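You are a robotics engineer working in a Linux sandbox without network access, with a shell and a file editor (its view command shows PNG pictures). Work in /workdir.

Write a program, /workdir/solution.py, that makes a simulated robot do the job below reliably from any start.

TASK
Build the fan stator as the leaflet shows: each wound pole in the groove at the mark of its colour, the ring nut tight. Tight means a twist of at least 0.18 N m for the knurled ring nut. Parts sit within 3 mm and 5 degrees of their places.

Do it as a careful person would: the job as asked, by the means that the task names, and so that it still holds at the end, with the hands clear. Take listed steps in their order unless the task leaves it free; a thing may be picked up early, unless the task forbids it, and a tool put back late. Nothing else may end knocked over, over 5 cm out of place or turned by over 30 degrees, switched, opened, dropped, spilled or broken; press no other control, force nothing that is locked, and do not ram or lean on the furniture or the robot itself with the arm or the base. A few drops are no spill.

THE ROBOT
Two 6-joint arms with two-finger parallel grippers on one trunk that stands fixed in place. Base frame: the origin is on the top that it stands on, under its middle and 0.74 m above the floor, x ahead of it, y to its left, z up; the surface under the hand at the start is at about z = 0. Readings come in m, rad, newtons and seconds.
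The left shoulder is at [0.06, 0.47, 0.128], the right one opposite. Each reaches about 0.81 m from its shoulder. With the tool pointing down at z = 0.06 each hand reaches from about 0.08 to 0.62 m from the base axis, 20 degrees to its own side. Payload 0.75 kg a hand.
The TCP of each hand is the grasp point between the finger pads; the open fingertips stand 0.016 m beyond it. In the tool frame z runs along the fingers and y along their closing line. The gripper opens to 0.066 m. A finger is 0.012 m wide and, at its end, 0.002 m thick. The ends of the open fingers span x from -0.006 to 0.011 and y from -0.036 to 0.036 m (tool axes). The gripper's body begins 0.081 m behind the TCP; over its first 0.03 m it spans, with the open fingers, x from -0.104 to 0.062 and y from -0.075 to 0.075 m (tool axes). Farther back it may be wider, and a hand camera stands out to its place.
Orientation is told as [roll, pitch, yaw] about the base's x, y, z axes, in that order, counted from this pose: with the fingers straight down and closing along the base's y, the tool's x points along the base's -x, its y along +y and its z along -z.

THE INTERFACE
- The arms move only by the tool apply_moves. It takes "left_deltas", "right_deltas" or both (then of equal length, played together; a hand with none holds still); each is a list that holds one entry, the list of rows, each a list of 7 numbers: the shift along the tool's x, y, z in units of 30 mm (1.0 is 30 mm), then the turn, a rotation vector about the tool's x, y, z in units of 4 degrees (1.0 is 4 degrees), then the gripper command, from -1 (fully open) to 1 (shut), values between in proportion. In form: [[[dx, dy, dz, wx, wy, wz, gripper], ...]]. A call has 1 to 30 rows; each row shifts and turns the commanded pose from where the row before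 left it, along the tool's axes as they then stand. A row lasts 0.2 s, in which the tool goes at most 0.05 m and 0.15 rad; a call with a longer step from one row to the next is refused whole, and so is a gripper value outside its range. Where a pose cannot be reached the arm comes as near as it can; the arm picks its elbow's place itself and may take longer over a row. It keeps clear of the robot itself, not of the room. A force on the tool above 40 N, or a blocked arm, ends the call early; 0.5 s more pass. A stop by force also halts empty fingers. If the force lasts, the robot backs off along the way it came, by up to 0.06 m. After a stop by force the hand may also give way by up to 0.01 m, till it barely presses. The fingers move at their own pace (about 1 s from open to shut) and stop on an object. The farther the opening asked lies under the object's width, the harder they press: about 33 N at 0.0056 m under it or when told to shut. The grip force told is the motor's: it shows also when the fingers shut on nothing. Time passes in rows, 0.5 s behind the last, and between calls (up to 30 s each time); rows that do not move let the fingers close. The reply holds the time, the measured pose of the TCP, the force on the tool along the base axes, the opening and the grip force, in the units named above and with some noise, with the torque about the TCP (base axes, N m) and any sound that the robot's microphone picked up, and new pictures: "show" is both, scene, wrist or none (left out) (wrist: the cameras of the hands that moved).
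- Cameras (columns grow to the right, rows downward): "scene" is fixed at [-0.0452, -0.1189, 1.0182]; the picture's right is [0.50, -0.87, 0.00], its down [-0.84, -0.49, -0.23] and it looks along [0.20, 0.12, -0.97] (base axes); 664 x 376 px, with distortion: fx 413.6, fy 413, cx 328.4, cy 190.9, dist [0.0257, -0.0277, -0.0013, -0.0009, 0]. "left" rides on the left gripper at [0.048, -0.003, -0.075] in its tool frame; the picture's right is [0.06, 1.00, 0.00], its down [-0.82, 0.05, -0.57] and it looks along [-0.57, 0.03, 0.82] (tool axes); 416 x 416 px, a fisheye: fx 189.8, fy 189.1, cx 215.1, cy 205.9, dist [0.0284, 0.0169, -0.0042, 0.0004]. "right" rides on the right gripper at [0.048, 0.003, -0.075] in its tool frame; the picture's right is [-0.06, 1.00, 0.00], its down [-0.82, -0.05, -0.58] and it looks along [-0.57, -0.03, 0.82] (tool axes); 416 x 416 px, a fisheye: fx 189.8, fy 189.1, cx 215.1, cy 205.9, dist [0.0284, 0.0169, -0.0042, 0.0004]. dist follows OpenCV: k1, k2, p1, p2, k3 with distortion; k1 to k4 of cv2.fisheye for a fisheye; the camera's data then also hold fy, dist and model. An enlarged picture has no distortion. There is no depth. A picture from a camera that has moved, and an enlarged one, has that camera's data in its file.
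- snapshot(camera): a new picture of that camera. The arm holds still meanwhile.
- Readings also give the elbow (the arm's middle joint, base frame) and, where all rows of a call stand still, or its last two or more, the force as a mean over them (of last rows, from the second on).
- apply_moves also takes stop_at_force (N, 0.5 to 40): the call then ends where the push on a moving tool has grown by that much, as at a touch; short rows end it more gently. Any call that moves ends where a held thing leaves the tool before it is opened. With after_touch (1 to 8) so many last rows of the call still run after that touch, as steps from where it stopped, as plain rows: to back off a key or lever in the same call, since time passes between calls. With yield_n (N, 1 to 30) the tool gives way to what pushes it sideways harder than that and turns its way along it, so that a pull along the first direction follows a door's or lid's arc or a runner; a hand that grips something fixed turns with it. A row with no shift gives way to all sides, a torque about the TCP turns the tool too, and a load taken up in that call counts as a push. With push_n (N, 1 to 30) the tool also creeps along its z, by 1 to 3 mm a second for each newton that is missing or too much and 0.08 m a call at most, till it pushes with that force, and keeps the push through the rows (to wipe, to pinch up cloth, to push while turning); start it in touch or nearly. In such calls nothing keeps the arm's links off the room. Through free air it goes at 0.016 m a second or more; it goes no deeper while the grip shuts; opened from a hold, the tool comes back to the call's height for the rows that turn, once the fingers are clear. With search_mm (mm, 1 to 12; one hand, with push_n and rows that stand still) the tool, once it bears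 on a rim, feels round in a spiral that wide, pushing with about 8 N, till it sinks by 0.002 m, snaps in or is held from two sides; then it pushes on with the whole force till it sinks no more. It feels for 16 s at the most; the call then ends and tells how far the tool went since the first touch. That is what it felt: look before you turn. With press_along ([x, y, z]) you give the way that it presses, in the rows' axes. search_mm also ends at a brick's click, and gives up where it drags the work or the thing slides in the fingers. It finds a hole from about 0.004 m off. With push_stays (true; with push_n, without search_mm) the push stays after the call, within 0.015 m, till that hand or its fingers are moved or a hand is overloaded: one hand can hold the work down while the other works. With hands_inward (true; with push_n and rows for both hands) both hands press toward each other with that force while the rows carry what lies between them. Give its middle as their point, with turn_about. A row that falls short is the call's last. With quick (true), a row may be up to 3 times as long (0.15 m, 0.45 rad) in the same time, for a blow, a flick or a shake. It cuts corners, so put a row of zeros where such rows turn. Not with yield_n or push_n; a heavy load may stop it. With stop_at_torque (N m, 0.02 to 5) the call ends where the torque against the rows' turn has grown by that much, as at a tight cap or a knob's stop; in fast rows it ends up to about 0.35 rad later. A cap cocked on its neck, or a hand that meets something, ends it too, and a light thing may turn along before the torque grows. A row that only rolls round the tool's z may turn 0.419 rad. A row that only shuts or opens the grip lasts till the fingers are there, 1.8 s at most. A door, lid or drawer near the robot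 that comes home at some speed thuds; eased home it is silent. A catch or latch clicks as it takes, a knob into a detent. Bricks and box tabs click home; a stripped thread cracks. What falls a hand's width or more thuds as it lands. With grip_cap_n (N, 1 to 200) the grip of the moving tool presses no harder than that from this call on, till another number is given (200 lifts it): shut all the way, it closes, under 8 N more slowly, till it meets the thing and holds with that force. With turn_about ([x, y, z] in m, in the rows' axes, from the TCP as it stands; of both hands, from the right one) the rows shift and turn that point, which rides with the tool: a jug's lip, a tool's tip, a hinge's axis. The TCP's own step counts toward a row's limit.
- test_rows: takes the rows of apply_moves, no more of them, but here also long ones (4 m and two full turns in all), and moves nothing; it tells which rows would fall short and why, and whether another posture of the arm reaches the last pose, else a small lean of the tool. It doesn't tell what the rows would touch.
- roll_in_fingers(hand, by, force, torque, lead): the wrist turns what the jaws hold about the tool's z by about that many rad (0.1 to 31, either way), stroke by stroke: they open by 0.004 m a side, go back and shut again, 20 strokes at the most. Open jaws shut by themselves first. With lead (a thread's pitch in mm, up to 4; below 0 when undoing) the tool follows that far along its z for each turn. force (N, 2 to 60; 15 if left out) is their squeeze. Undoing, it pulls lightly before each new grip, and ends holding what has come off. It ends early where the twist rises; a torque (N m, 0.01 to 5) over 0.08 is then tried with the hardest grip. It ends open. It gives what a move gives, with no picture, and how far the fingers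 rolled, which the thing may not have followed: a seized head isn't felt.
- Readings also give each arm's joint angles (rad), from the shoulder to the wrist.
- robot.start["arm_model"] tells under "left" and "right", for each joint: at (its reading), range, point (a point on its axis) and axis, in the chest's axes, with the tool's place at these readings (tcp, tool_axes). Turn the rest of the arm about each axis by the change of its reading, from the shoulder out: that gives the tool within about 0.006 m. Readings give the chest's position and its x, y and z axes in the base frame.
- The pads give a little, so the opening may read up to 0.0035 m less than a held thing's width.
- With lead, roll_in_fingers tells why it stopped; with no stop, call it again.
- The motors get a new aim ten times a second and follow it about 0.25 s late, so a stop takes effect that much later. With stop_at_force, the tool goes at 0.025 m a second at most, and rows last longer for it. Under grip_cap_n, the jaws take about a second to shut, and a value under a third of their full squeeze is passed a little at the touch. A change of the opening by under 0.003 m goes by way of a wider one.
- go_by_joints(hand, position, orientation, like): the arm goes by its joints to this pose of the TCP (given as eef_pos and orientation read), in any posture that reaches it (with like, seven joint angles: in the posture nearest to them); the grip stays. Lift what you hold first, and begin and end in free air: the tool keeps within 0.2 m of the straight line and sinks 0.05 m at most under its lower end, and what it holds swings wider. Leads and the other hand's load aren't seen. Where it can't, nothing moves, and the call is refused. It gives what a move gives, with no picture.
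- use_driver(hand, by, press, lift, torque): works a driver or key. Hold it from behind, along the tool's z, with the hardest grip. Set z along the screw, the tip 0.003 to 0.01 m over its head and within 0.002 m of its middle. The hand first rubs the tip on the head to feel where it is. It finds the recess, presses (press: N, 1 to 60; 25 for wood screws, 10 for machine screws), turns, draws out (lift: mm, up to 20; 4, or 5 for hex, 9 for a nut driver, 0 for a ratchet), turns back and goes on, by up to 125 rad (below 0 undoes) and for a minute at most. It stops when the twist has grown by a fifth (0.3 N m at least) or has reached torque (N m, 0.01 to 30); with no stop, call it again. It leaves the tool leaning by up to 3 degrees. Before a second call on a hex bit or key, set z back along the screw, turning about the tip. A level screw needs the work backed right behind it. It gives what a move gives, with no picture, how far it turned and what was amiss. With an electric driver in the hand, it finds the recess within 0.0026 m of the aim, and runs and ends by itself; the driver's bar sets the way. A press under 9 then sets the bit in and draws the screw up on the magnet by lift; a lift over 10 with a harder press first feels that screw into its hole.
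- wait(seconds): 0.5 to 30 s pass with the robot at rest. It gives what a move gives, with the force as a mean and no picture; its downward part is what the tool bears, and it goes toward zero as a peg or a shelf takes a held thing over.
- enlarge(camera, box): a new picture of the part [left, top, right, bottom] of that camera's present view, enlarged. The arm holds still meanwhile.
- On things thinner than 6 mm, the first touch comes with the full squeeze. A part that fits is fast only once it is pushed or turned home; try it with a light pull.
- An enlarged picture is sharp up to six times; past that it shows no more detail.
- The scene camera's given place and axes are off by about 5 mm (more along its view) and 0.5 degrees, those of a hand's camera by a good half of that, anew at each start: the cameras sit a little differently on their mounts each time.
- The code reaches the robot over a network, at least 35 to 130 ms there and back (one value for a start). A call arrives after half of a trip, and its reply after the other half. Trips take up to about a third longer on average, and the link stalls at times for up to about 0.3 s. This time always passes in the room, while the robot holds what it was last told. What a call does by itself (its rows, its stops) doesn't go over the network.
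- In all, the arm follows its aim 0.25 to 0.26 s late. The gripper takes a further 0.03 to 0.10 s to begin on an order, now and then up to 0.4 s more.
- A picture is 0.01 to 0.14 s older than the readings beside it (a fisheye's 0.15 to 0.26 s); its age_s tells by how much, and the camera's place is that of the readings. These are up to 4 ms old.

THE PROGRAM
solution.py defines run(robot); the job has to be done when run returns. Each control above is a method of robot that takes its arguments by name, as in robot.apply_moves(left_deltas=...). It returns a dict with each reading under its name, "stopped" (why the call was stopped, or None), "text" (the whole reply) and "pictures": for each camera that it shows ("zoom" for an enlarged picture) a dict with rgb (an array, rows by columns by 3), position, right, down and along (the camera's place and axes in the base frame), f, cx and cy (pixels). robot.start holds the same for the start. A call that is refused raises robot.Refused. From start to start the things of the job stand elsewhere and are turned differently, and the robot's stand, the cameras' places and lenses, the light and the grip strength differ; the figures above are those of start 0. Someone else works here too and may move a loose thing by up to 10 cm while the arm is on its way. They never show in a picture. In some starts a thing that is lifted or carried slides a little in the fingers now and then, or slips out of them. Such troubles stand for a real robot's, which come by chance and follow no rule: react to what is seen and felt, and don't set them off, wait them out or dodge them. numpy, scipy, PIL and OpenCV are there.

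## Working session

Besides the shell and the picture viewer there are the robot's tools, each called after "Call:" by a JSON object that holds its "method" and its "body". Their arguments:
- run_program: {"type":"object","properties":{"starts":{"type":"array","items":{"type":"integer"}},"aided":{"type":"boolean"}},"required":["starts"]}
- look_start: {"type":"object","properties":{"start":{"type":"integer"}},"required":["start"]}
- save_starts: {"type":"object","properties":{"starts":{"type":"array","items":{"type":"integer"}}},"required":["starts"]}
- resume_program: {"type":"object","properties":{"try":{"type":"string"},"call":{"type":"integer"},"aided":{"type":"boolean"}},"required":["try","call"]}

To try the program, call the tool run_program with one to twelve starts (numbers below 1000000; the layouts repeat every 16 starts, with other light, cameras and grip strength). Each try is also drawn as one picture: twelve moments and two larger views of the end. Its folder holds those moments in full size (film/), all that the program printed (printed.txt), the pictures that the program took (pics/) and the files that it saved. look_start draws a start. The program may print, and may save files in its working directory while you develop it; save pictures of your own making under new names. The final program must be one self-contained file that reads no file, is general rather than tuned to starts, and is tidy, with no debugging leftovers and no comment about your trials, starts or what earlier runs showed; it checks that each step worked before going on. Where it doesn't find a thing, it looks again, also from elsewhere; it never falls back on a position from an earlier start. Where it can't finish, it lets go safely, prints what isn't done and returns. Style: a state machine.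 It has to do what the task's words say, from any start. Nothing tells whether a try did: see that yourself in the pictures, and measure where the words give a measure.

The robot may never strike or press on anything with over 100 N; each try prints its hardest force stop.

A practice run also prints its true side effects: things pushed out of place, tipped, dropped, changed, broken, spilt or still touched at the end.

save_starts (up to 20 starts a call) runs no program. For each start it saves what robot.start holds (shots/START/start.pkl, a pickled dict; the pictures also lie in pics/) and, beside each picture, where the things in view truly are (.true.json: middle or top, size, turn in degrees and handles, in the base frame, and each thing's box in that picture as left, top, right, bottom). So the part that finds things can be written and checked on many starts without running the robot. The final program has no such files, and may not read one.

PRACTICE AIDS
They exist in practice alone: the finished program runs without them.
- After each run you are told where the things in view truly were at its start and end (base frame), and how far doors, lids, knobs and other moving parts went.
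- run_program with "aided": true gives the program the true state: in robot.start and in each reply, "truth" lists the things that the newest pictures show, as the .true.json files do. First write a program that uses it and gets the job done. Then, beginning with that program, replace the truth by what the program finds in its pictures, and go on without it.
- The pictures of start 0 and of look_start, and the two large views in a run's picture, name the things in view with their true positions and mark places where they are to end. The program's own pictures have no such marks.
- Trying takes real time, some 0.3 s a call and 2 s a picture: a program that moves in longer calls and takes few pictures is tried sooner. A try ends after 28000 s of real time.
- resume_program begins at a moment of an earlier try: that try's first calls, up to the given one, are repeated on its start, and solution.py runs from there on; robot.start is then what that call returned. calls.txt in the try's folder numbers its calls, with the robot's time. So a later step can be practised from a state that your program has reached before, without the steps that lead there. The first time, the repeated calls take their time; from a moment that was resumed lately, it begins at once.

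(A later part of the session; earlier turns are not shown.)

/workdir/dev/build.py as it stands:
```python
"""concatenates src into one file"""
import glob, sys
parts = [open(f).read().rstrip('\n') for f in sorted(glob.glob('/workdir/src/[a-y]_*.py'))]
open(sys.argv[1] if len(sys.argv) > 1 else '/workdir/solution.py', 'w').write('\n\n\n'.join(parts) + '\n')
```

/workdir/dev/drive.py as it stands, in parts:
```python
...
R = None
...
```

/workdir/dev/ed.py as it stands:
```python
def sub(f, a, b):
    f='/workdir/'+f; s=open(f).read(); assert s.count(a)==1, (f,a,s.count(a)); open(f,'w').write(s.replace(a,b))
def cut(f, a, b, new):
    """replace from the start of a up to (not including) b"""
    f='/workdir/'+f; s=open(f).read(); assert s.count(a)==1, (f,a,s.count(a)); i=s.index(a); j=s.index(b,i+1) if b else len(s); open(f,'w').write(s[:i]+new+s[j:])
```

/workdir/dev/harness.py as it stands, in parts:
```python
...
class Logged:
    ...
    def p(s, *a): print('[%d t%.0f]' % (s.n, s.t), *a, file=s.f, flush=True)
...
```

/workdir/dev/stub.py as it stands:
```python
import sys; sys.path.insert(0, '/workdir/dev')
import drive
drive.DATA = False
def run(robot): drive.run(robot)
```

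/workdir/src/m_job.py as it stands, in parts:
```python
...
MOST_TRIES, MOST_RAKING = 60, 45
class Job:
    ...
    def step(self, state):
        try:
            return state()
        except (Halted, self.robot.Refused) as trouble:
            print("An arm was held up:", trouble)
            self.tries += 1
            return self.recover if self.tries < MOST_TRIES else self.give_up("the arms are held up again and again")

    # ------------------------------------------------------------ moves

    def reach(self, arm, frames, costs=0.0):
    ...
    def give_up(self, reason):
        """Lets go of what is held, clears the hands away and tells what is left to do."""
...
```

```bash
cd /workdir && cat dev/drive.py; head -20 src/a_geometry.py; cat dev/rk.sh
```

```text
"""dev only: runs the Job with logging and checkpoints"""
import lib, traceback, builtins, functools
from lib import *
from harness import *
R = None
class V(str):
    __repr__ = str.__str__
def r1(v, k=1e3, n=1): return V('[' + ' '.join('%.*f' % (n, x) for x in np.ravel(v) * k) + ']')
def wrap(cls, name, after):
    f = getattr(cls, name)
    @functools.wraps(f)
    def g(*a, **k):
        t = time.process_time(); out = f(*a, **k)
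        try: after(out, time.process_time() - t, *a, **k)
        except Exception: R.p('logerr', traceback.format_exc())
        return out
    setattr(cls, name, g)
FRESH = dict(inspections=0, nut_heights=[], nut_twists=[])
LAST = {}; DATA = False; LIMIT = 1300
def near_truth(p, kind):
    key = {RED: 'red w', YELLOW: 'yellow w', BLUE: 'blue w', COPPER: 'conn', BRASS: 'nut'}[kind]
    T = [t for t in getattr(R, 'last_truth', []) if key in t['name']]
    if not T: return ''
    t = min(T, key=lambda t: norm(p - t['centre'])); return 'true-err %s tilt %s' % (r1(p - t['centre'], 1e3, 0), t['tilt'])
def pack(v): return {k: (x.astype(np.float16) if k == 'rgb' else x) for k, x in vars(v).items() if k not in ('chroma', 'light', 'tint', 'picture')}
def pic(name, im): cv2.imwrite('z%03d_%s.jpg' % (R.n, name), im, [1, 90])
def hooks():
    wrap(Fit, 'refine', lambda o, t, s, *a, **k: (LAST.update(fit=s, frame=o), LAST.setdefault('qs', []).append(s.quality)))
    wrap(Eye, 'close_up', lambda o, t, *a, **k: LAST.update(view=o))
    wrap(PoleFinder, 'find', lambda o, t, *a, **k: LAST.update(score=o[1], found=o[0]))
    fr = lib.find_round
    def find_round(*a, **k):
        o = fr(*a, **k); LAST.update(score=o[1], found=o[0]); return o
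    lib.find_round = find_round
    def ex(o, t, s, eye, kind, point, known=None):
        v = LAST['view']
        if v is None: return R.p('  examine no view', NAMES[kind], r1(point, 1e3, 0))
        f = LAST['found']; c = point if f is None else apply(f, SHAPES[kind].centre)
        R.p('  examine', eye.name, NAMES[kind], 'OK' if o is not None else 'no', '%.2f' % LAST['score'], r1(c, 1e3, 0), '' if f is None else ('up', r1(f[2, :3], 1, 2), 'low', r1(apply(f, SHAPES[kind].corners)[:, 2].min())), near_truth(c, kind), 'cpu %.1f' % t)
        if DATA: pickle.dump((pack(v), kind, point, R.last_truth, eye.screens() and (eye.opening, eye.screens()[0][1]), s.bench.hub), open('ex%03d.pkl' % R.n, 'wb'))
        if f is not None: pic('ex', overlay(Fit(v, SHAPES[kind], kind), inverse(v.frame) @ f, 1))
    wrap(Lookout, 'examine', ex)
    def tr(o, t, s, eye, part):
        F = LAST['fit']; R.p('  track', NAMES[part.kind], o, '%.2f' % F.quality, r1(part.middle), 'up', r1(part.frame[2, :3], 1, 2), near_truth(part.middle, part.kind)); pic('tr', overlay(F, LAST['frame'], 1))
    wrap(Lookout, 'track', tr)
    def ho(o, t, s, eye, part, seat):
        F = LAST['fit']; R.p('  height', NAMES[part.kind], o and round(o * 1e3, 1), '%.2f' % F.quality, near_truth(part.middle, part.kind)); pic('ho', overlay(F, LAST['frame'], 1))
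        if DATA and LAST['view']: pickle.dump(dict(view=pack(LAST['view']), kind=part.kind, seat=seat, tool=inverse(eye.camera) @ eye.tool, opening=eye.opening, hub=s.bench.hub, others=[(p.kind, p.frame) for p in s.bench.parts if p is not part], truth=getattr(R, 'last_truth', None), state=LAST['state']), open('ho%04d.pkl' % R.n, 'wb'))
    wrap(Lookout, 'height_over', ho)
    tl = Lookout.track_load
    def track_load(s, arm, doubt, guided=None):
        part = arm.load; before = part.hold.copy(); LAST['qs'] = []; t = time.process_time(); o = tl(s, arm, doubt, guided); F = LAST['fit']; h = inverse(part.hold); t = time.process_time() - t
        R.p('  load', NAMES[part.kind], o, r1(LAST['qs'], 1, 2), r1(part.middle), 'up', r1(part.frame[2, :3], 1, 2), near_truth(part.middle, part.kind), 'hold', r1(h[:3, 3]), r1(h[:3, 2], 1, 2), 'cpu %.1f' % t if t > 1 else '')
        pic('ld', overlay(F, inverse(arm.camera) @ part.frame, 1))
        if DATA: pickle.dump(dict(view=pack(F.view), kind=part.kind, before=before, after=part.hold, tool=inverse(arm.camera) @ arm.tool, opening=arm.opening, hub=s.bench.hub, others=[(p.kind, p.frame) for p in s.bench.parts if p is not part], truth=getattr(R, 'last_truth', None), state=LAST['state'], doubt=doubt), open('ld%04d.pkl' % R.n, 'wb'))
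        return o
    Lookout.track_load = track_load
    def th(o, t, s, eye, slack=0):
        F = LAST['fit']; R.p('  track hub', o, '%.2f' % F.quality, r1(s.bench.hub[:3, 3])); pic('hub', overlay(F, LAST['frame'], 1, col=(255, 0, 255)))
    wrap(Lookout, 'track_hub', th); wrap(Lookout, 'search_hub', lambda o, t, s, eye: R.p('  SEARCH hub', eye.name, o, r1(s.bench.hub[:3, 3]), 'cpu %.1f' % t))
    wrap(Lookout, 'seatings', lambda o, t, s, eye, parts: R.p('  SEATINGS', [(NAMES[p.kind][:3], r1(h), r1(a, 1 / DEG)) for p, (h, a) in o.items()], 'true', [t['yaw'] for t in getattr(R, 'last_truth', []) if 'wound' in t['name']]))
    wrap(Lookout, 'sight_hub', lambda o, t, s, eye: R.p('  sight hub', eye.name, o is not None and r1((eye.camera @ o)[:3, 3]), '%.2f' % LAST['fit'].quality if 'fit' in LAST else ''))
    wrap(Arm, 'find_fingertips', lambda o, t, s: R.p('  tips', s.name, o, r1(s.tips), '%.2f' % LAST['fit'].quality))
    def nm(o, t, s, parts):
        R.p('  PLAN', o and ('%.1f' % o.cost, o.arm.name, o.part.name, r1(o.part.middle, 1e3, 0), 'up', r1(o.part.frame[2, :3], 1, 1), 'z', r1(o.grasp.frame[:3, 2], 1, 1), 'y', r1(o.grasp.frame[:3, 1], 1, 0), r1(o.grasp.frame[:3, 3], 1e3, 0), 'op %.0f' % (o.grasp.opening * 1e3), 'ROUGH %.0f' % (o.grasp.width * 1e3) if o.grasp.rough else '', 'seat' if o.stand is None else ('stand', r1(apply(o.stand, o.part.shape.centre), 1e3, 0), r1(o.stand[2, :3], 1, 1))), 'cpu %.1f' % t)
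    wrap(Planner, 'next_move', nm); wrap(Planner, 'clearing_move', nm); wrap(Planner, 'raking_move', nm)
    def st(o, t, s, arm, part, hold):
        if o is None: return R.p('  STROKE none', part.name, 'cpu %.1f' % t)
        q = o[1]; o = arm.forward(o); tip = apply(o[1] @ hold, RING.corners); k = np.argmin(tip[:, 2]); c = apply(part.frame, part.shape.corners); top = c[c[:, 2] > c[:, 2].max() - .003]; Rt = norm((top - arm.shoulder)[:, :2])
        R.p('  STROKE', part.name, 'slope %.0f' % (np.arcsin(-o[1][2, 2]) / DEG), 'tip R %.3f z %.3f' % (norm((tip[k] - arm.shoulder)[:2]), tip[k, 2]), 'top R %.3f..%.3f z %.3f' % (Rt.min(), Rt.max(), top[:, 2].max()), r1(q, 1, 3))
    wrap(Planner, 'stroke', st)
    wrap(Job, 'misfit', lambda o, t, s, part, seat: R.p('  MISFIT %.1f %.1f %.1f' % (o[0] * 1e3, o[1] * 1e3, o[2] / DEG), r1(apply(inverse(s.bench.hub @ seat) @ part.frame, DOVETAIL * (part.shape is POLE))[:2] - DOVETAIL[:2] * (part.shape is POLE)), r1(turn_vector((inverse(s.bench.hub @ seat) @ part.frame)[:3, :3]), 1 / DEG)))
    wrap(Arm, 'close_in', lambda o, t, s, goal: R.p('  close_in err', r1((inverse(goal) @ s.tool)[:3, 3]), r1(turn_vector((inverse(goal) @ s.tool)[:3, :3]), 1 / DEG)))
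    wrap(Bench, 'outline_flats', lambda o, t, s: R.p('  fixtures', [(r1(f[:2, 3], 1e3, 0), round(np.arctan2(f[1, 0], f[0, 0]) / DEG)) for f in [s.leaflet, s.hub @ s.plate] + s.boards], 'cpu %.1f' % t))
    wrap(Bench, 'route', lambda o, t, s, arm, goal, margin=0: (o is None or len(o) > 1 or t > .5) and R.p('  route', arm.name, o and len(o), 'cpu %.1f' % t))
    def fo(o, t, s, path, stride=.045, free=True):
        R.motion.append(('follow', s.name, s.joints, s.reading - s.command, s.joints - np.array(path)[-1], s.bias.copy(), stride, free))
    wrap(Arm, 'follow', fo)
    def la(o, t, s, goal, tolerance=0):
        e = s.tool[:3, 3] - goal[:3, 3]
        if norm(e) > .002: R.p('  land err', r1(e), 'bias', r1(s.bias, 1e3, 0))
    wrap(Arm, 'land', la)
    def pl(o, t, s, rows, **k):
        txt = R.log[-1][2]['text']; x = [l for l in txt.split('\n') if not l.startswith(('t:', 'left_', 'right_', 'chest', 'left joints', 'right joints'))]
        if x or k or LAST['state'] == 'tighten': R.p('  play', s.name, {a: b for a, b in k.items() if a != 'press_along'}, x, 'tool', r1(s.tool[:3, 3]), 'op', s.opening, 'T', s.torque[2], 'G', R.log[-1][2][s.name + '_grip_force'])
    wrap(Arm, 'play', pl)
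    def se(o, t, s, commands):
        if s.load and s.load.shape is RING and s.joints[1] > 0.9:
            tip = apply(s.load.frame, RING.corners); k = np.argmin(tip[:, 2]); R.p('    tipR %.1f z %.1f' % (norm((tip[k] - s.shoulder)[:2]) * 1e3, tip[k, 2] * 1e3), r1(s.reading, 1, 3), r1(s.reading - s.command, 1e3, 0), [(t['centre'], t['tilt']) for t in getattr(R, 'last_truth', []) if 'wound' in t['name'] and t['centre'][1] > .25 and t['centre'][0] > .2])
    wrap(Arm, 'send', se)
def dump(job, state, name):
    eyes = job.bench.arms + [job.scene]; poles = job.lookout.poles
    for e in eyes + [job]: e.robot = None
    job.lookout.poles = None
    pickle.dump((R.n, job, state and state.__name__), open(name, 'wb'))
    for e in eyes + [job]: e.robot = R
    job.lookout.poles = poles
def refresh(job):
    job.planner.pinches = Planner(job.bench, job.arms).pinches; job.tries = min(job.tries, 3)
    for a in job.bench.arms: a.limits[0, 2], a.limits[0, 4], a.limits[1, 1] = 0.45, 0.2, 1.10173
def run(robot, resume=None, stop=None):
    global R
    R = Logged(robot); R.motion = []; hooks(); lib.print = lambda *a: (R.p('PRINT', *a), builtins.print(*a))
    try:
        if resume:
            R.base, job, name = pickle.load(open(resume, 'rb')); job.lookout.poles = PoleFinder(); job.planner.grasps = all_grasps(); refresh(job); state = getattr(job, name) if name else job.choose
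            for e in job.bench.arms + [job.scene, job]: e.robot = R
            for k, v in FRESH.items(): vars(job).setdefault(k, v)
        else:
            job = Job(R); state = job.find_hub
        while state:
            LAST['state'] = state.__name__; R.p('STATE', state.__name__, 'real %.0f' % (time.time() - R.t0))
            if state.__name__ in ('choose', 'screw', 'rake'): dump(job, state, 'ck%04d.pkl' % R.n)
            if stop and stop(job, state): break
            state = job.step(state) if hasattr(job, 'step') else state()
            if R.n - R.base > LIMIT: R.p('LIMIT'); break
        dump(job, state, 'end.pkl'); R.p('END real %.0f' % (time.time() - R.t0))
    except Exception:
        R.p(traceback.format_exc()); raise
    finally:
        pickle.dump(R.motion, open('motion.pkl', 'wb'))
import collections
import contextlib
import functools
import itertools

import cv2
import numpy as np
from scipy.optimize import least_squares
from scipy.spatial import ConvexHull
from scipy.spatial.transform import Rotation

MM = 0.001
DEG = np.pi / 180
X, Y, Z = np.eye(3)
TOOL_DOWN = np.diag([-1.0, 1.0, -1.0])


# ---------------------------------------------------------------- poses

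def turn(vector):
#!/bin/bash
# rake digest of a run
awk '/STROKE/{f=1} f' /workdir/runs/$1/log.txt | grep "STROKE\|PRINT\|PLAN (\|STATE survey\|tipR" | sed -E "s/\[[-0-9. ]{30,}\] \[[-0-9 ]{10,}\]//; s/ cpu.*//; s/'//g; s/ t[0-9]+\]/]/; s/  +/ /g" | awk '/tipR/{t=$0; next} {if(t){print t; t=""} print}' | cut -c1-${2:-170}
```

```bash
cd /workdir && cat src/h_lookout.py
```

```text
# ---------------------------------------------------------------- keeping the map true

class Lookout:
    """Looks through the cameras and enters what they show in the map."""

    def __init__(self, bench):
        self.bench, self.poles = bench, PoleFinder()

    def screens(self, eye, point, parts):
        """Those of the parts, and of the fingers, that may hide the surroundings of the point from the camera."""
        to_camera = inverse(eye.camera)
        return eye.screens() + [(part.shape, to_camera @ part.frame) for part in parts if norm(part.middle - point) < 0.15]

    def sight_hub(self, eye):
        """The bare hub's pose in the frame of a camera that may be some degrees off, or None."""
        view = eye.close_up(self.bench.hub[:3, 3], 0.09)
        frame = view and hub_by_marks(view, inverse(view.frame) @ self.bench.hub)
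        if frame is None:
            return None
        fit = Fit(view, HUB, screens=eye.screens())
        frame = fit.refine(frame)
        return frame if fit.quality > 0.3 and (view.frame @ frame)[2, 2] > np.cos(12 * DEG) else None

    def search_hub(self, eye):
        """Finds the hub anywhere in the middle of the bench; returns whether it did."""
        before = self.bench.hub
        view = eye.close_up(before[:3, 3], 0.24)
        if view is None:
            return False
        self.bench.move_hub(guess_hub(view, before, self.bench.filled()))
        if not self.track_hub(eye, (0.02, 0.1)):
            self.bench.move_hub(before)
            return False
        hub, lens = self.bench.hub, eye.camera[:3, 3]
        foot = lens + (hub[:3, 3] - lens) * lens[2] / (lens[2] - hub[2, 3])
        self.bench.move_hub(pose(swing(hub[:3, 2], Z) @ hub[:3, :3], foot))
        return True

    def track_hub(self, eye, slack=(0.004, 0.02)):
        """Corrects the hub's pose from a close picture; returns whether the hub is about where it was."""
        bench = self.bench
        view = eye.close_up(apply(bench.hub, DISC_TOP * Z), 0.076)
        if view is None:
            return False
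        others = [part for part in bench.parts if part.seat is None or part.shape is not POLE]
        fit = Fit(view, assembly(bench.filled()), screens=self.screens(eye, bench.hub[:3, 3], others))
        frame = fit.refine(fit.slide(inverse(view.frame) @ bench.hub, 7 * MM), (9, 6, 4, 3, 2, 2), slack)
        if fit.quality > 0.26:
            bench.move_hub(view.frame @ frame)
        return fit.quality > 0.26

    def spot_hub(self, eye):
        """Corrects the hub's pose, also where it has been pushed aside; returns whether it showed."""
        return self.track_hub(eye) or self.search_hub(eye) and self.track_hub(eye)

    def part_fit(self, eye, part):
        """A fit for a close picture of the part, and the reaches that narrow it down; None where it's out of sight."""
        view = eye.close_up(part.middle, part.shape.radius + 7 * MM)
        if view is None:
            return None, None
        others = [other for other in self.bench.parts if other is not part]
        screens = self.screens(eye, part.middle, others) + [(HUB_CORE, inverse(view.frame) @ self.bench.hub)]
        scale = view.focus[0] / norm(part.middle - view.frame[:3, 3]) * MM
        return Fit(view, part.shape, part.kind, screens), np.maximum(np.array([2, 1.5, 1.1, 0.8, 0.55, 0.4, 0.35]) * scale, 1.5)

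    def track(self, eye, part):
        """Corrects a part's pose from a close picture; returns whether the part is about where it was."""
        fit, reaches = self.part_fit(eye, part)
        if fit is None:
            return False
        frame = fit.refine(fit.slide(inverse(eye.camera) @ part.frame, 6 * MM), reaches)
        if fit.quality > 0.25:
            part.frame = eye.camera @ frame
        return fit.quality > 0.25

    def height_over(self, eye, part, seat):
        """How far above its seat a part shows in its groove or on the shaft; None where it doesn't show there."""
        before, base = part.frame, self.bench.hub @ seat
        part.frame = base @ shift(8 * MM * Z)
        fit, reaches = self.part_fit(eye, part)
        part.frame = before
        if fit is None:
            return None
        if part.shape is NUT:
            fit.shape = NUT_FACE
        frames = [inverse(eye.camera) @ base @ shift(height * MM * Z) for height in np.arange(-1.5, 20, 1.5)]
        play = raster(5, 0.4 * MM).reshape(-1, 3) @ frames[0][:3, :3].T
        scores = np.array([fit.scan(frame, play, reaches[4]) for frame in frames])
        level, move = np.unravel_index(scores.argmax(), scores.shape)
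        frame = eye.camera @ fit.refine(shift(play[move]) @ frames[level], reaches[3:], (0.001, 0.02))
        if fit.quality < (0.28 if part.shape is NUT else 0.22):
            return None
        part.frame = frame
        return (inverse(base) @ frame)[2, 3]

    def seatings(self, eye, parts):
        """For each of these fitted parts that shows, its height over its seat and its twist in the groove."""
        found = {}
        for part in parts:
            if part.shape is not POLE:
                height = self.height_over(eye, part, part.seat)
                if height is not None:
                    found[part] = height, 0.0
            elif self.track(eye, part):
                frame = inverse(self.bench.hub @ part.seat) @ part.frame
                found[part] = apply(frame, POLE.centre)[2] - POLE.centre[2], turn_vector(frame[:3, :3])[2]
        return found

    def track_load(self, arm, doubt, guided=None):
        """Measures how the part sits in the fingers; returns whether it showed there.

        It counts as unmoved but for the doubt, or as guided to that pose, unless it fits clearly better otherwise.
        """
        part = arm.load
        fit, reaches = self.part_fit(arm, part)
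        tool, pads = inverse(arm.camera) @ arm.tool, apply(inverse(part.hold), -3 * MM * Z)
        kept = fit.refine(tool @ part.hold, reaches[1:], (doubt, doubt / 0.05), pads)
        found = [(1.1 * fit.evidence, fit.quality, kept)]
        if guided is not None:
            frame = fit.refine(fit.slide(inverse(arm.camera) @ guided, 2 * MM), reaches[2:], (0.002, 0.02))
            found.append((1.25 * fit.evidence, fit.quality, frame))
        slides = np.array([(x, 0, z) for x in np.arange(-6, 6.1, 0.5) for z in np.arange(-3, 9, 1.5)]) * MM @ tool[:3, :3].T
        for angles in (np.arange(-9, 10, 3), np.r_[-48:-11:4, 12:49:4]):
            pivoted = [nudged(kept, np.r_[0, 0, 0, tool[:3, 1] * angle * DEG], pads) for angle in angles]
            scores = np.array([fit.scan(frame, slides, reaches[4]) for frame in pivoted])
            ranking = np.argsort(-scores.max(1))[:2]
            for index in ranking:
                frame = fit.refine(shift(slides[scores[index].argmax()]) @ pivoted[index], reaches[2:], (0.003, 0.1), pads)
                found.append((fit.evidence, fit.quality, frame))
            if max(quality for _, quality, _ in found) > 0.27 and abs(angles[ranking[0]]) < 9:
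                break
        _, quality, frame = max(found, key=lambda entry: entry[0])
        if quality > 0.18:
            part.hold = inverse(tool) @ frame
            part.frame = arm.tool @ part.hold
        return quality > 0.18

    def examine(self, eye, kind, point, known=None):
        """The pose of a part of this kind that lies near the point, or None."""
        view = eye.close_up(point, SHAPES[kind].radius + 12 * MM)
        if view is None:
            return None
        if kind in MARKS:
            frame, score = self.poles.find(view, kind, point, known)
            convincing = score > 0.8
        else:
            screens = eye.screens() + [(HUB_CORE, inverse(view.frame) @ self.bench.hub)]
            frame, score = find_round(view, SHAPES[kind], point, known, screens)
            convincing = score > (0.32 if kind == COPPER or known is not None or abs(frame[2, 2]) > 0.7 else 0.42)
        if not convincing:
            return None
        corners = apply(frame, SHAPES[kind].corners)
        ground = DISC_TOP * (norm((corners - self.bench.hub[:3, 3])[:, :2]) < MARK_RADIUS)
        return frame if -0.015 < (corners[:, 2] - ground).min() < 0.07 else None

    def taken(self, part, frame):
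        """Whether another part is where this pose would put the part."""
        return any(norm(apply(frame, part.shape.centre) - other.middle) < (20 if POLE in (part.shape, other.shape) else 8) * MM
                   for other in self.bench.parts if other is not part)

    def revisit(self, eye, part):
        """Examines a loose part anew; returns whether it is still there."""
        frame = self.examine(eye, part.kind, part.middle, part.frame)
        if frame is None or self.taken(part, frame):
            return self.track(eye, part)
        part.frame, part.seen_from = frame, norm(part.middle - eye.camera[:3, 3])
        return True

    def check_on(self, eye, part):
        """Brings the map up to date for a loose part and its surroundings."""
        near = [other for other in self.bench.parts
                if other is not part and other.loose and norm(other.middle - part.middle) < 0.075]
        if not self.revisit(eye, part):
            self.bench.parts.remove(part)
        for other in near:
            self.revisit(eye, other)
        self.look(eye, 0.3)

    def strays(self, view, kind, reach):
        """Places on the bench or the hub where the picture has this kind's colour and the map has nothing."""
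        bench, lens = self.bench, view.frame[:3, 3]
        masks = [(np.uint8((view.share(kind) > 0.5) & (norm(view.chroma) > 0.095)), 70)]
        if kind == COPPER and kind in self.missing():
            masks.append((np.uint8(view.share(BLACK) > 0.5), 400))
        known = [apply(part.frame, part.shape.centre + (part.shape.corners - part.shape.centre) * 1.2) for part in bench.parts
                 if part.seat is None or part.kind == kind or kind == COPPER or part.kind == YELLOW and kind == BRASS]
        known += [apply(bench.hub, mark + raster(3, 12 * MM).reshape(-1, 3)) for mark in MARK_PLACES]
        places = []
        for mask, least in masks:
            for corners in known:
                if apply(inverse(view.frame), corners)[:, 2].min() > 0:
                    cv2.fillConvexPoly(mask, cv2.convexHull(view.project(corners).round().astype(np.int32)), 0)
            _, _, stats, middles = cv2.connectedComponentsWithStats(cv2.morphologyEx(mask, cv2.MORPH_CLOSE, np.ones((3, 3))))
            for area, pixel in sorted(zip(stats[1:, cv2.CC_STAT_AREA], middles[1:]), key=lambda blob: -blob[0])[:60]:
                ray = view.ray(pixel)
                for ground, radius in ((4 * MM, np.inf), (HUB_TOP, 0.06), (HUB_TOP + 17 * MM, 0.035)):
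                    distance = (SHAPES[kind].centre[2] + ground - lens[2]) / min(ray[2], -1e-3)
                    point = lens + distance * ray
                    to_leaflet = inverse(bench.leaflet)
                    printed = LEAFLET.cast(apply(to_leaflet, lens), (to_leaflet[:3, :3] @ ray)[None])[0][0] < distance + 0.04
                    if (0 < distance < reach and least < area * (distance / view.focus[0] / MM) ** 2 < 4000 and not printed
                            and (np.abs(point - bench.middle)[:2] < (0.36, 0.62)).all()
                            and norm((point - bench.hub[:3, 3])[:2]) < radius):
                        places.append(point)
        return places

    def look(self, eye, reach=0.45):
        """Takes a wide picture and examines whatever the map doesn't explain or knows only from afar."""
        view, parts = eye.snapshot(), self.bench.parts
        if isinstance(eye, Arm):
            self.bench.paint(view)
        for part in parts:
            if part.loose and norm(part.middle - view.frame[:3, 3]) < part.seen_from - 0.12:
                self.revisit(eye, part)
        for kind in SHAPES:
            tried = []
            for point in self.strays(view, kind, reach):
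                explained = [part.middle for part in parts if part.seat is None or kind not in self.missing()]
                if any(norm(point - other) < 28 * MM for other in tried + explained):
                    continue
                tried.append(point)
                frame = self.examine(eye, kind, point)
                if frame is not None:
                    self.enter(view, Part(kind, frame, norm(point - view.frame[:3, 3])))
        return view

    def enter(self, view, new):
        """Adds a part; where that makes one too many, the one that has left its place goes."""
        parts = self.bench.parts
        if self.taken(new, new.frame):
            return
        alike = [part for part in parts if part.kind == new.kind]
        if len(alike) == LEAFLET_STEPS.count(new.kind):
            share = view.share(new.kind)

            def presence(part):
                pixels = view.project(part.middle + raster(12, 3 * MM))
                unseen = 1 - view.inside(pixels).mean()
                return sample(share, pixels).mean() + 0.1 * unseen + 0.3 * norm(part.middle - new.middle)

            parts.remove(min(alike, key=lambda part: presence(part) + (part.hold is not None)))
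        parts.append(new)

    def missing(self):
        kinds = [part.kind for part in self.bench.parts]
        return [kind for kind in SHAPES if kinds.count(kind) < LEAFLET_STEPS.count(kind)]
```

```bash
cd /workdir && cat > /tmp/e.py <<'EOF'
import sys; sys.path.insert(0,'/workdir/dev')
from ed import *
sub('src/m_job.py', """            print("An arm was held up:", trouble)
            self.tries += 1
            return self.recover if self.tries < MOST_TRIES else self.give_up("the arms are held up again and again")
""", """            print("An arm was held up:", trouble)
        except (ArithmeticError, LookupError, ValueError, cv2.error) as trouble:
            print("A measurement or a plan gave no result:", trouble)
        self.tries += 1
        return self.recover if self.tries < MOST_TRIES else self.give_up("the steps fail again and again")
""")
sub('dev/drive.py', "lib.print = lambda *a: (R.p('PRINT', *a), builtins.print(*a))", "lib.print = lambda *a: (R.p('PRINT', *a, traceback.format_exc() if 'no result' in a[0] else ''), builtins.print(*a))")
EOF
python /tmp/e.py && python dev/build.py /tmp/s.py && cp dev/stub.py solution.py; df -h /workdir | tail -1
```

```text
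/dev/vda        252G   67G   15G  82% /
```

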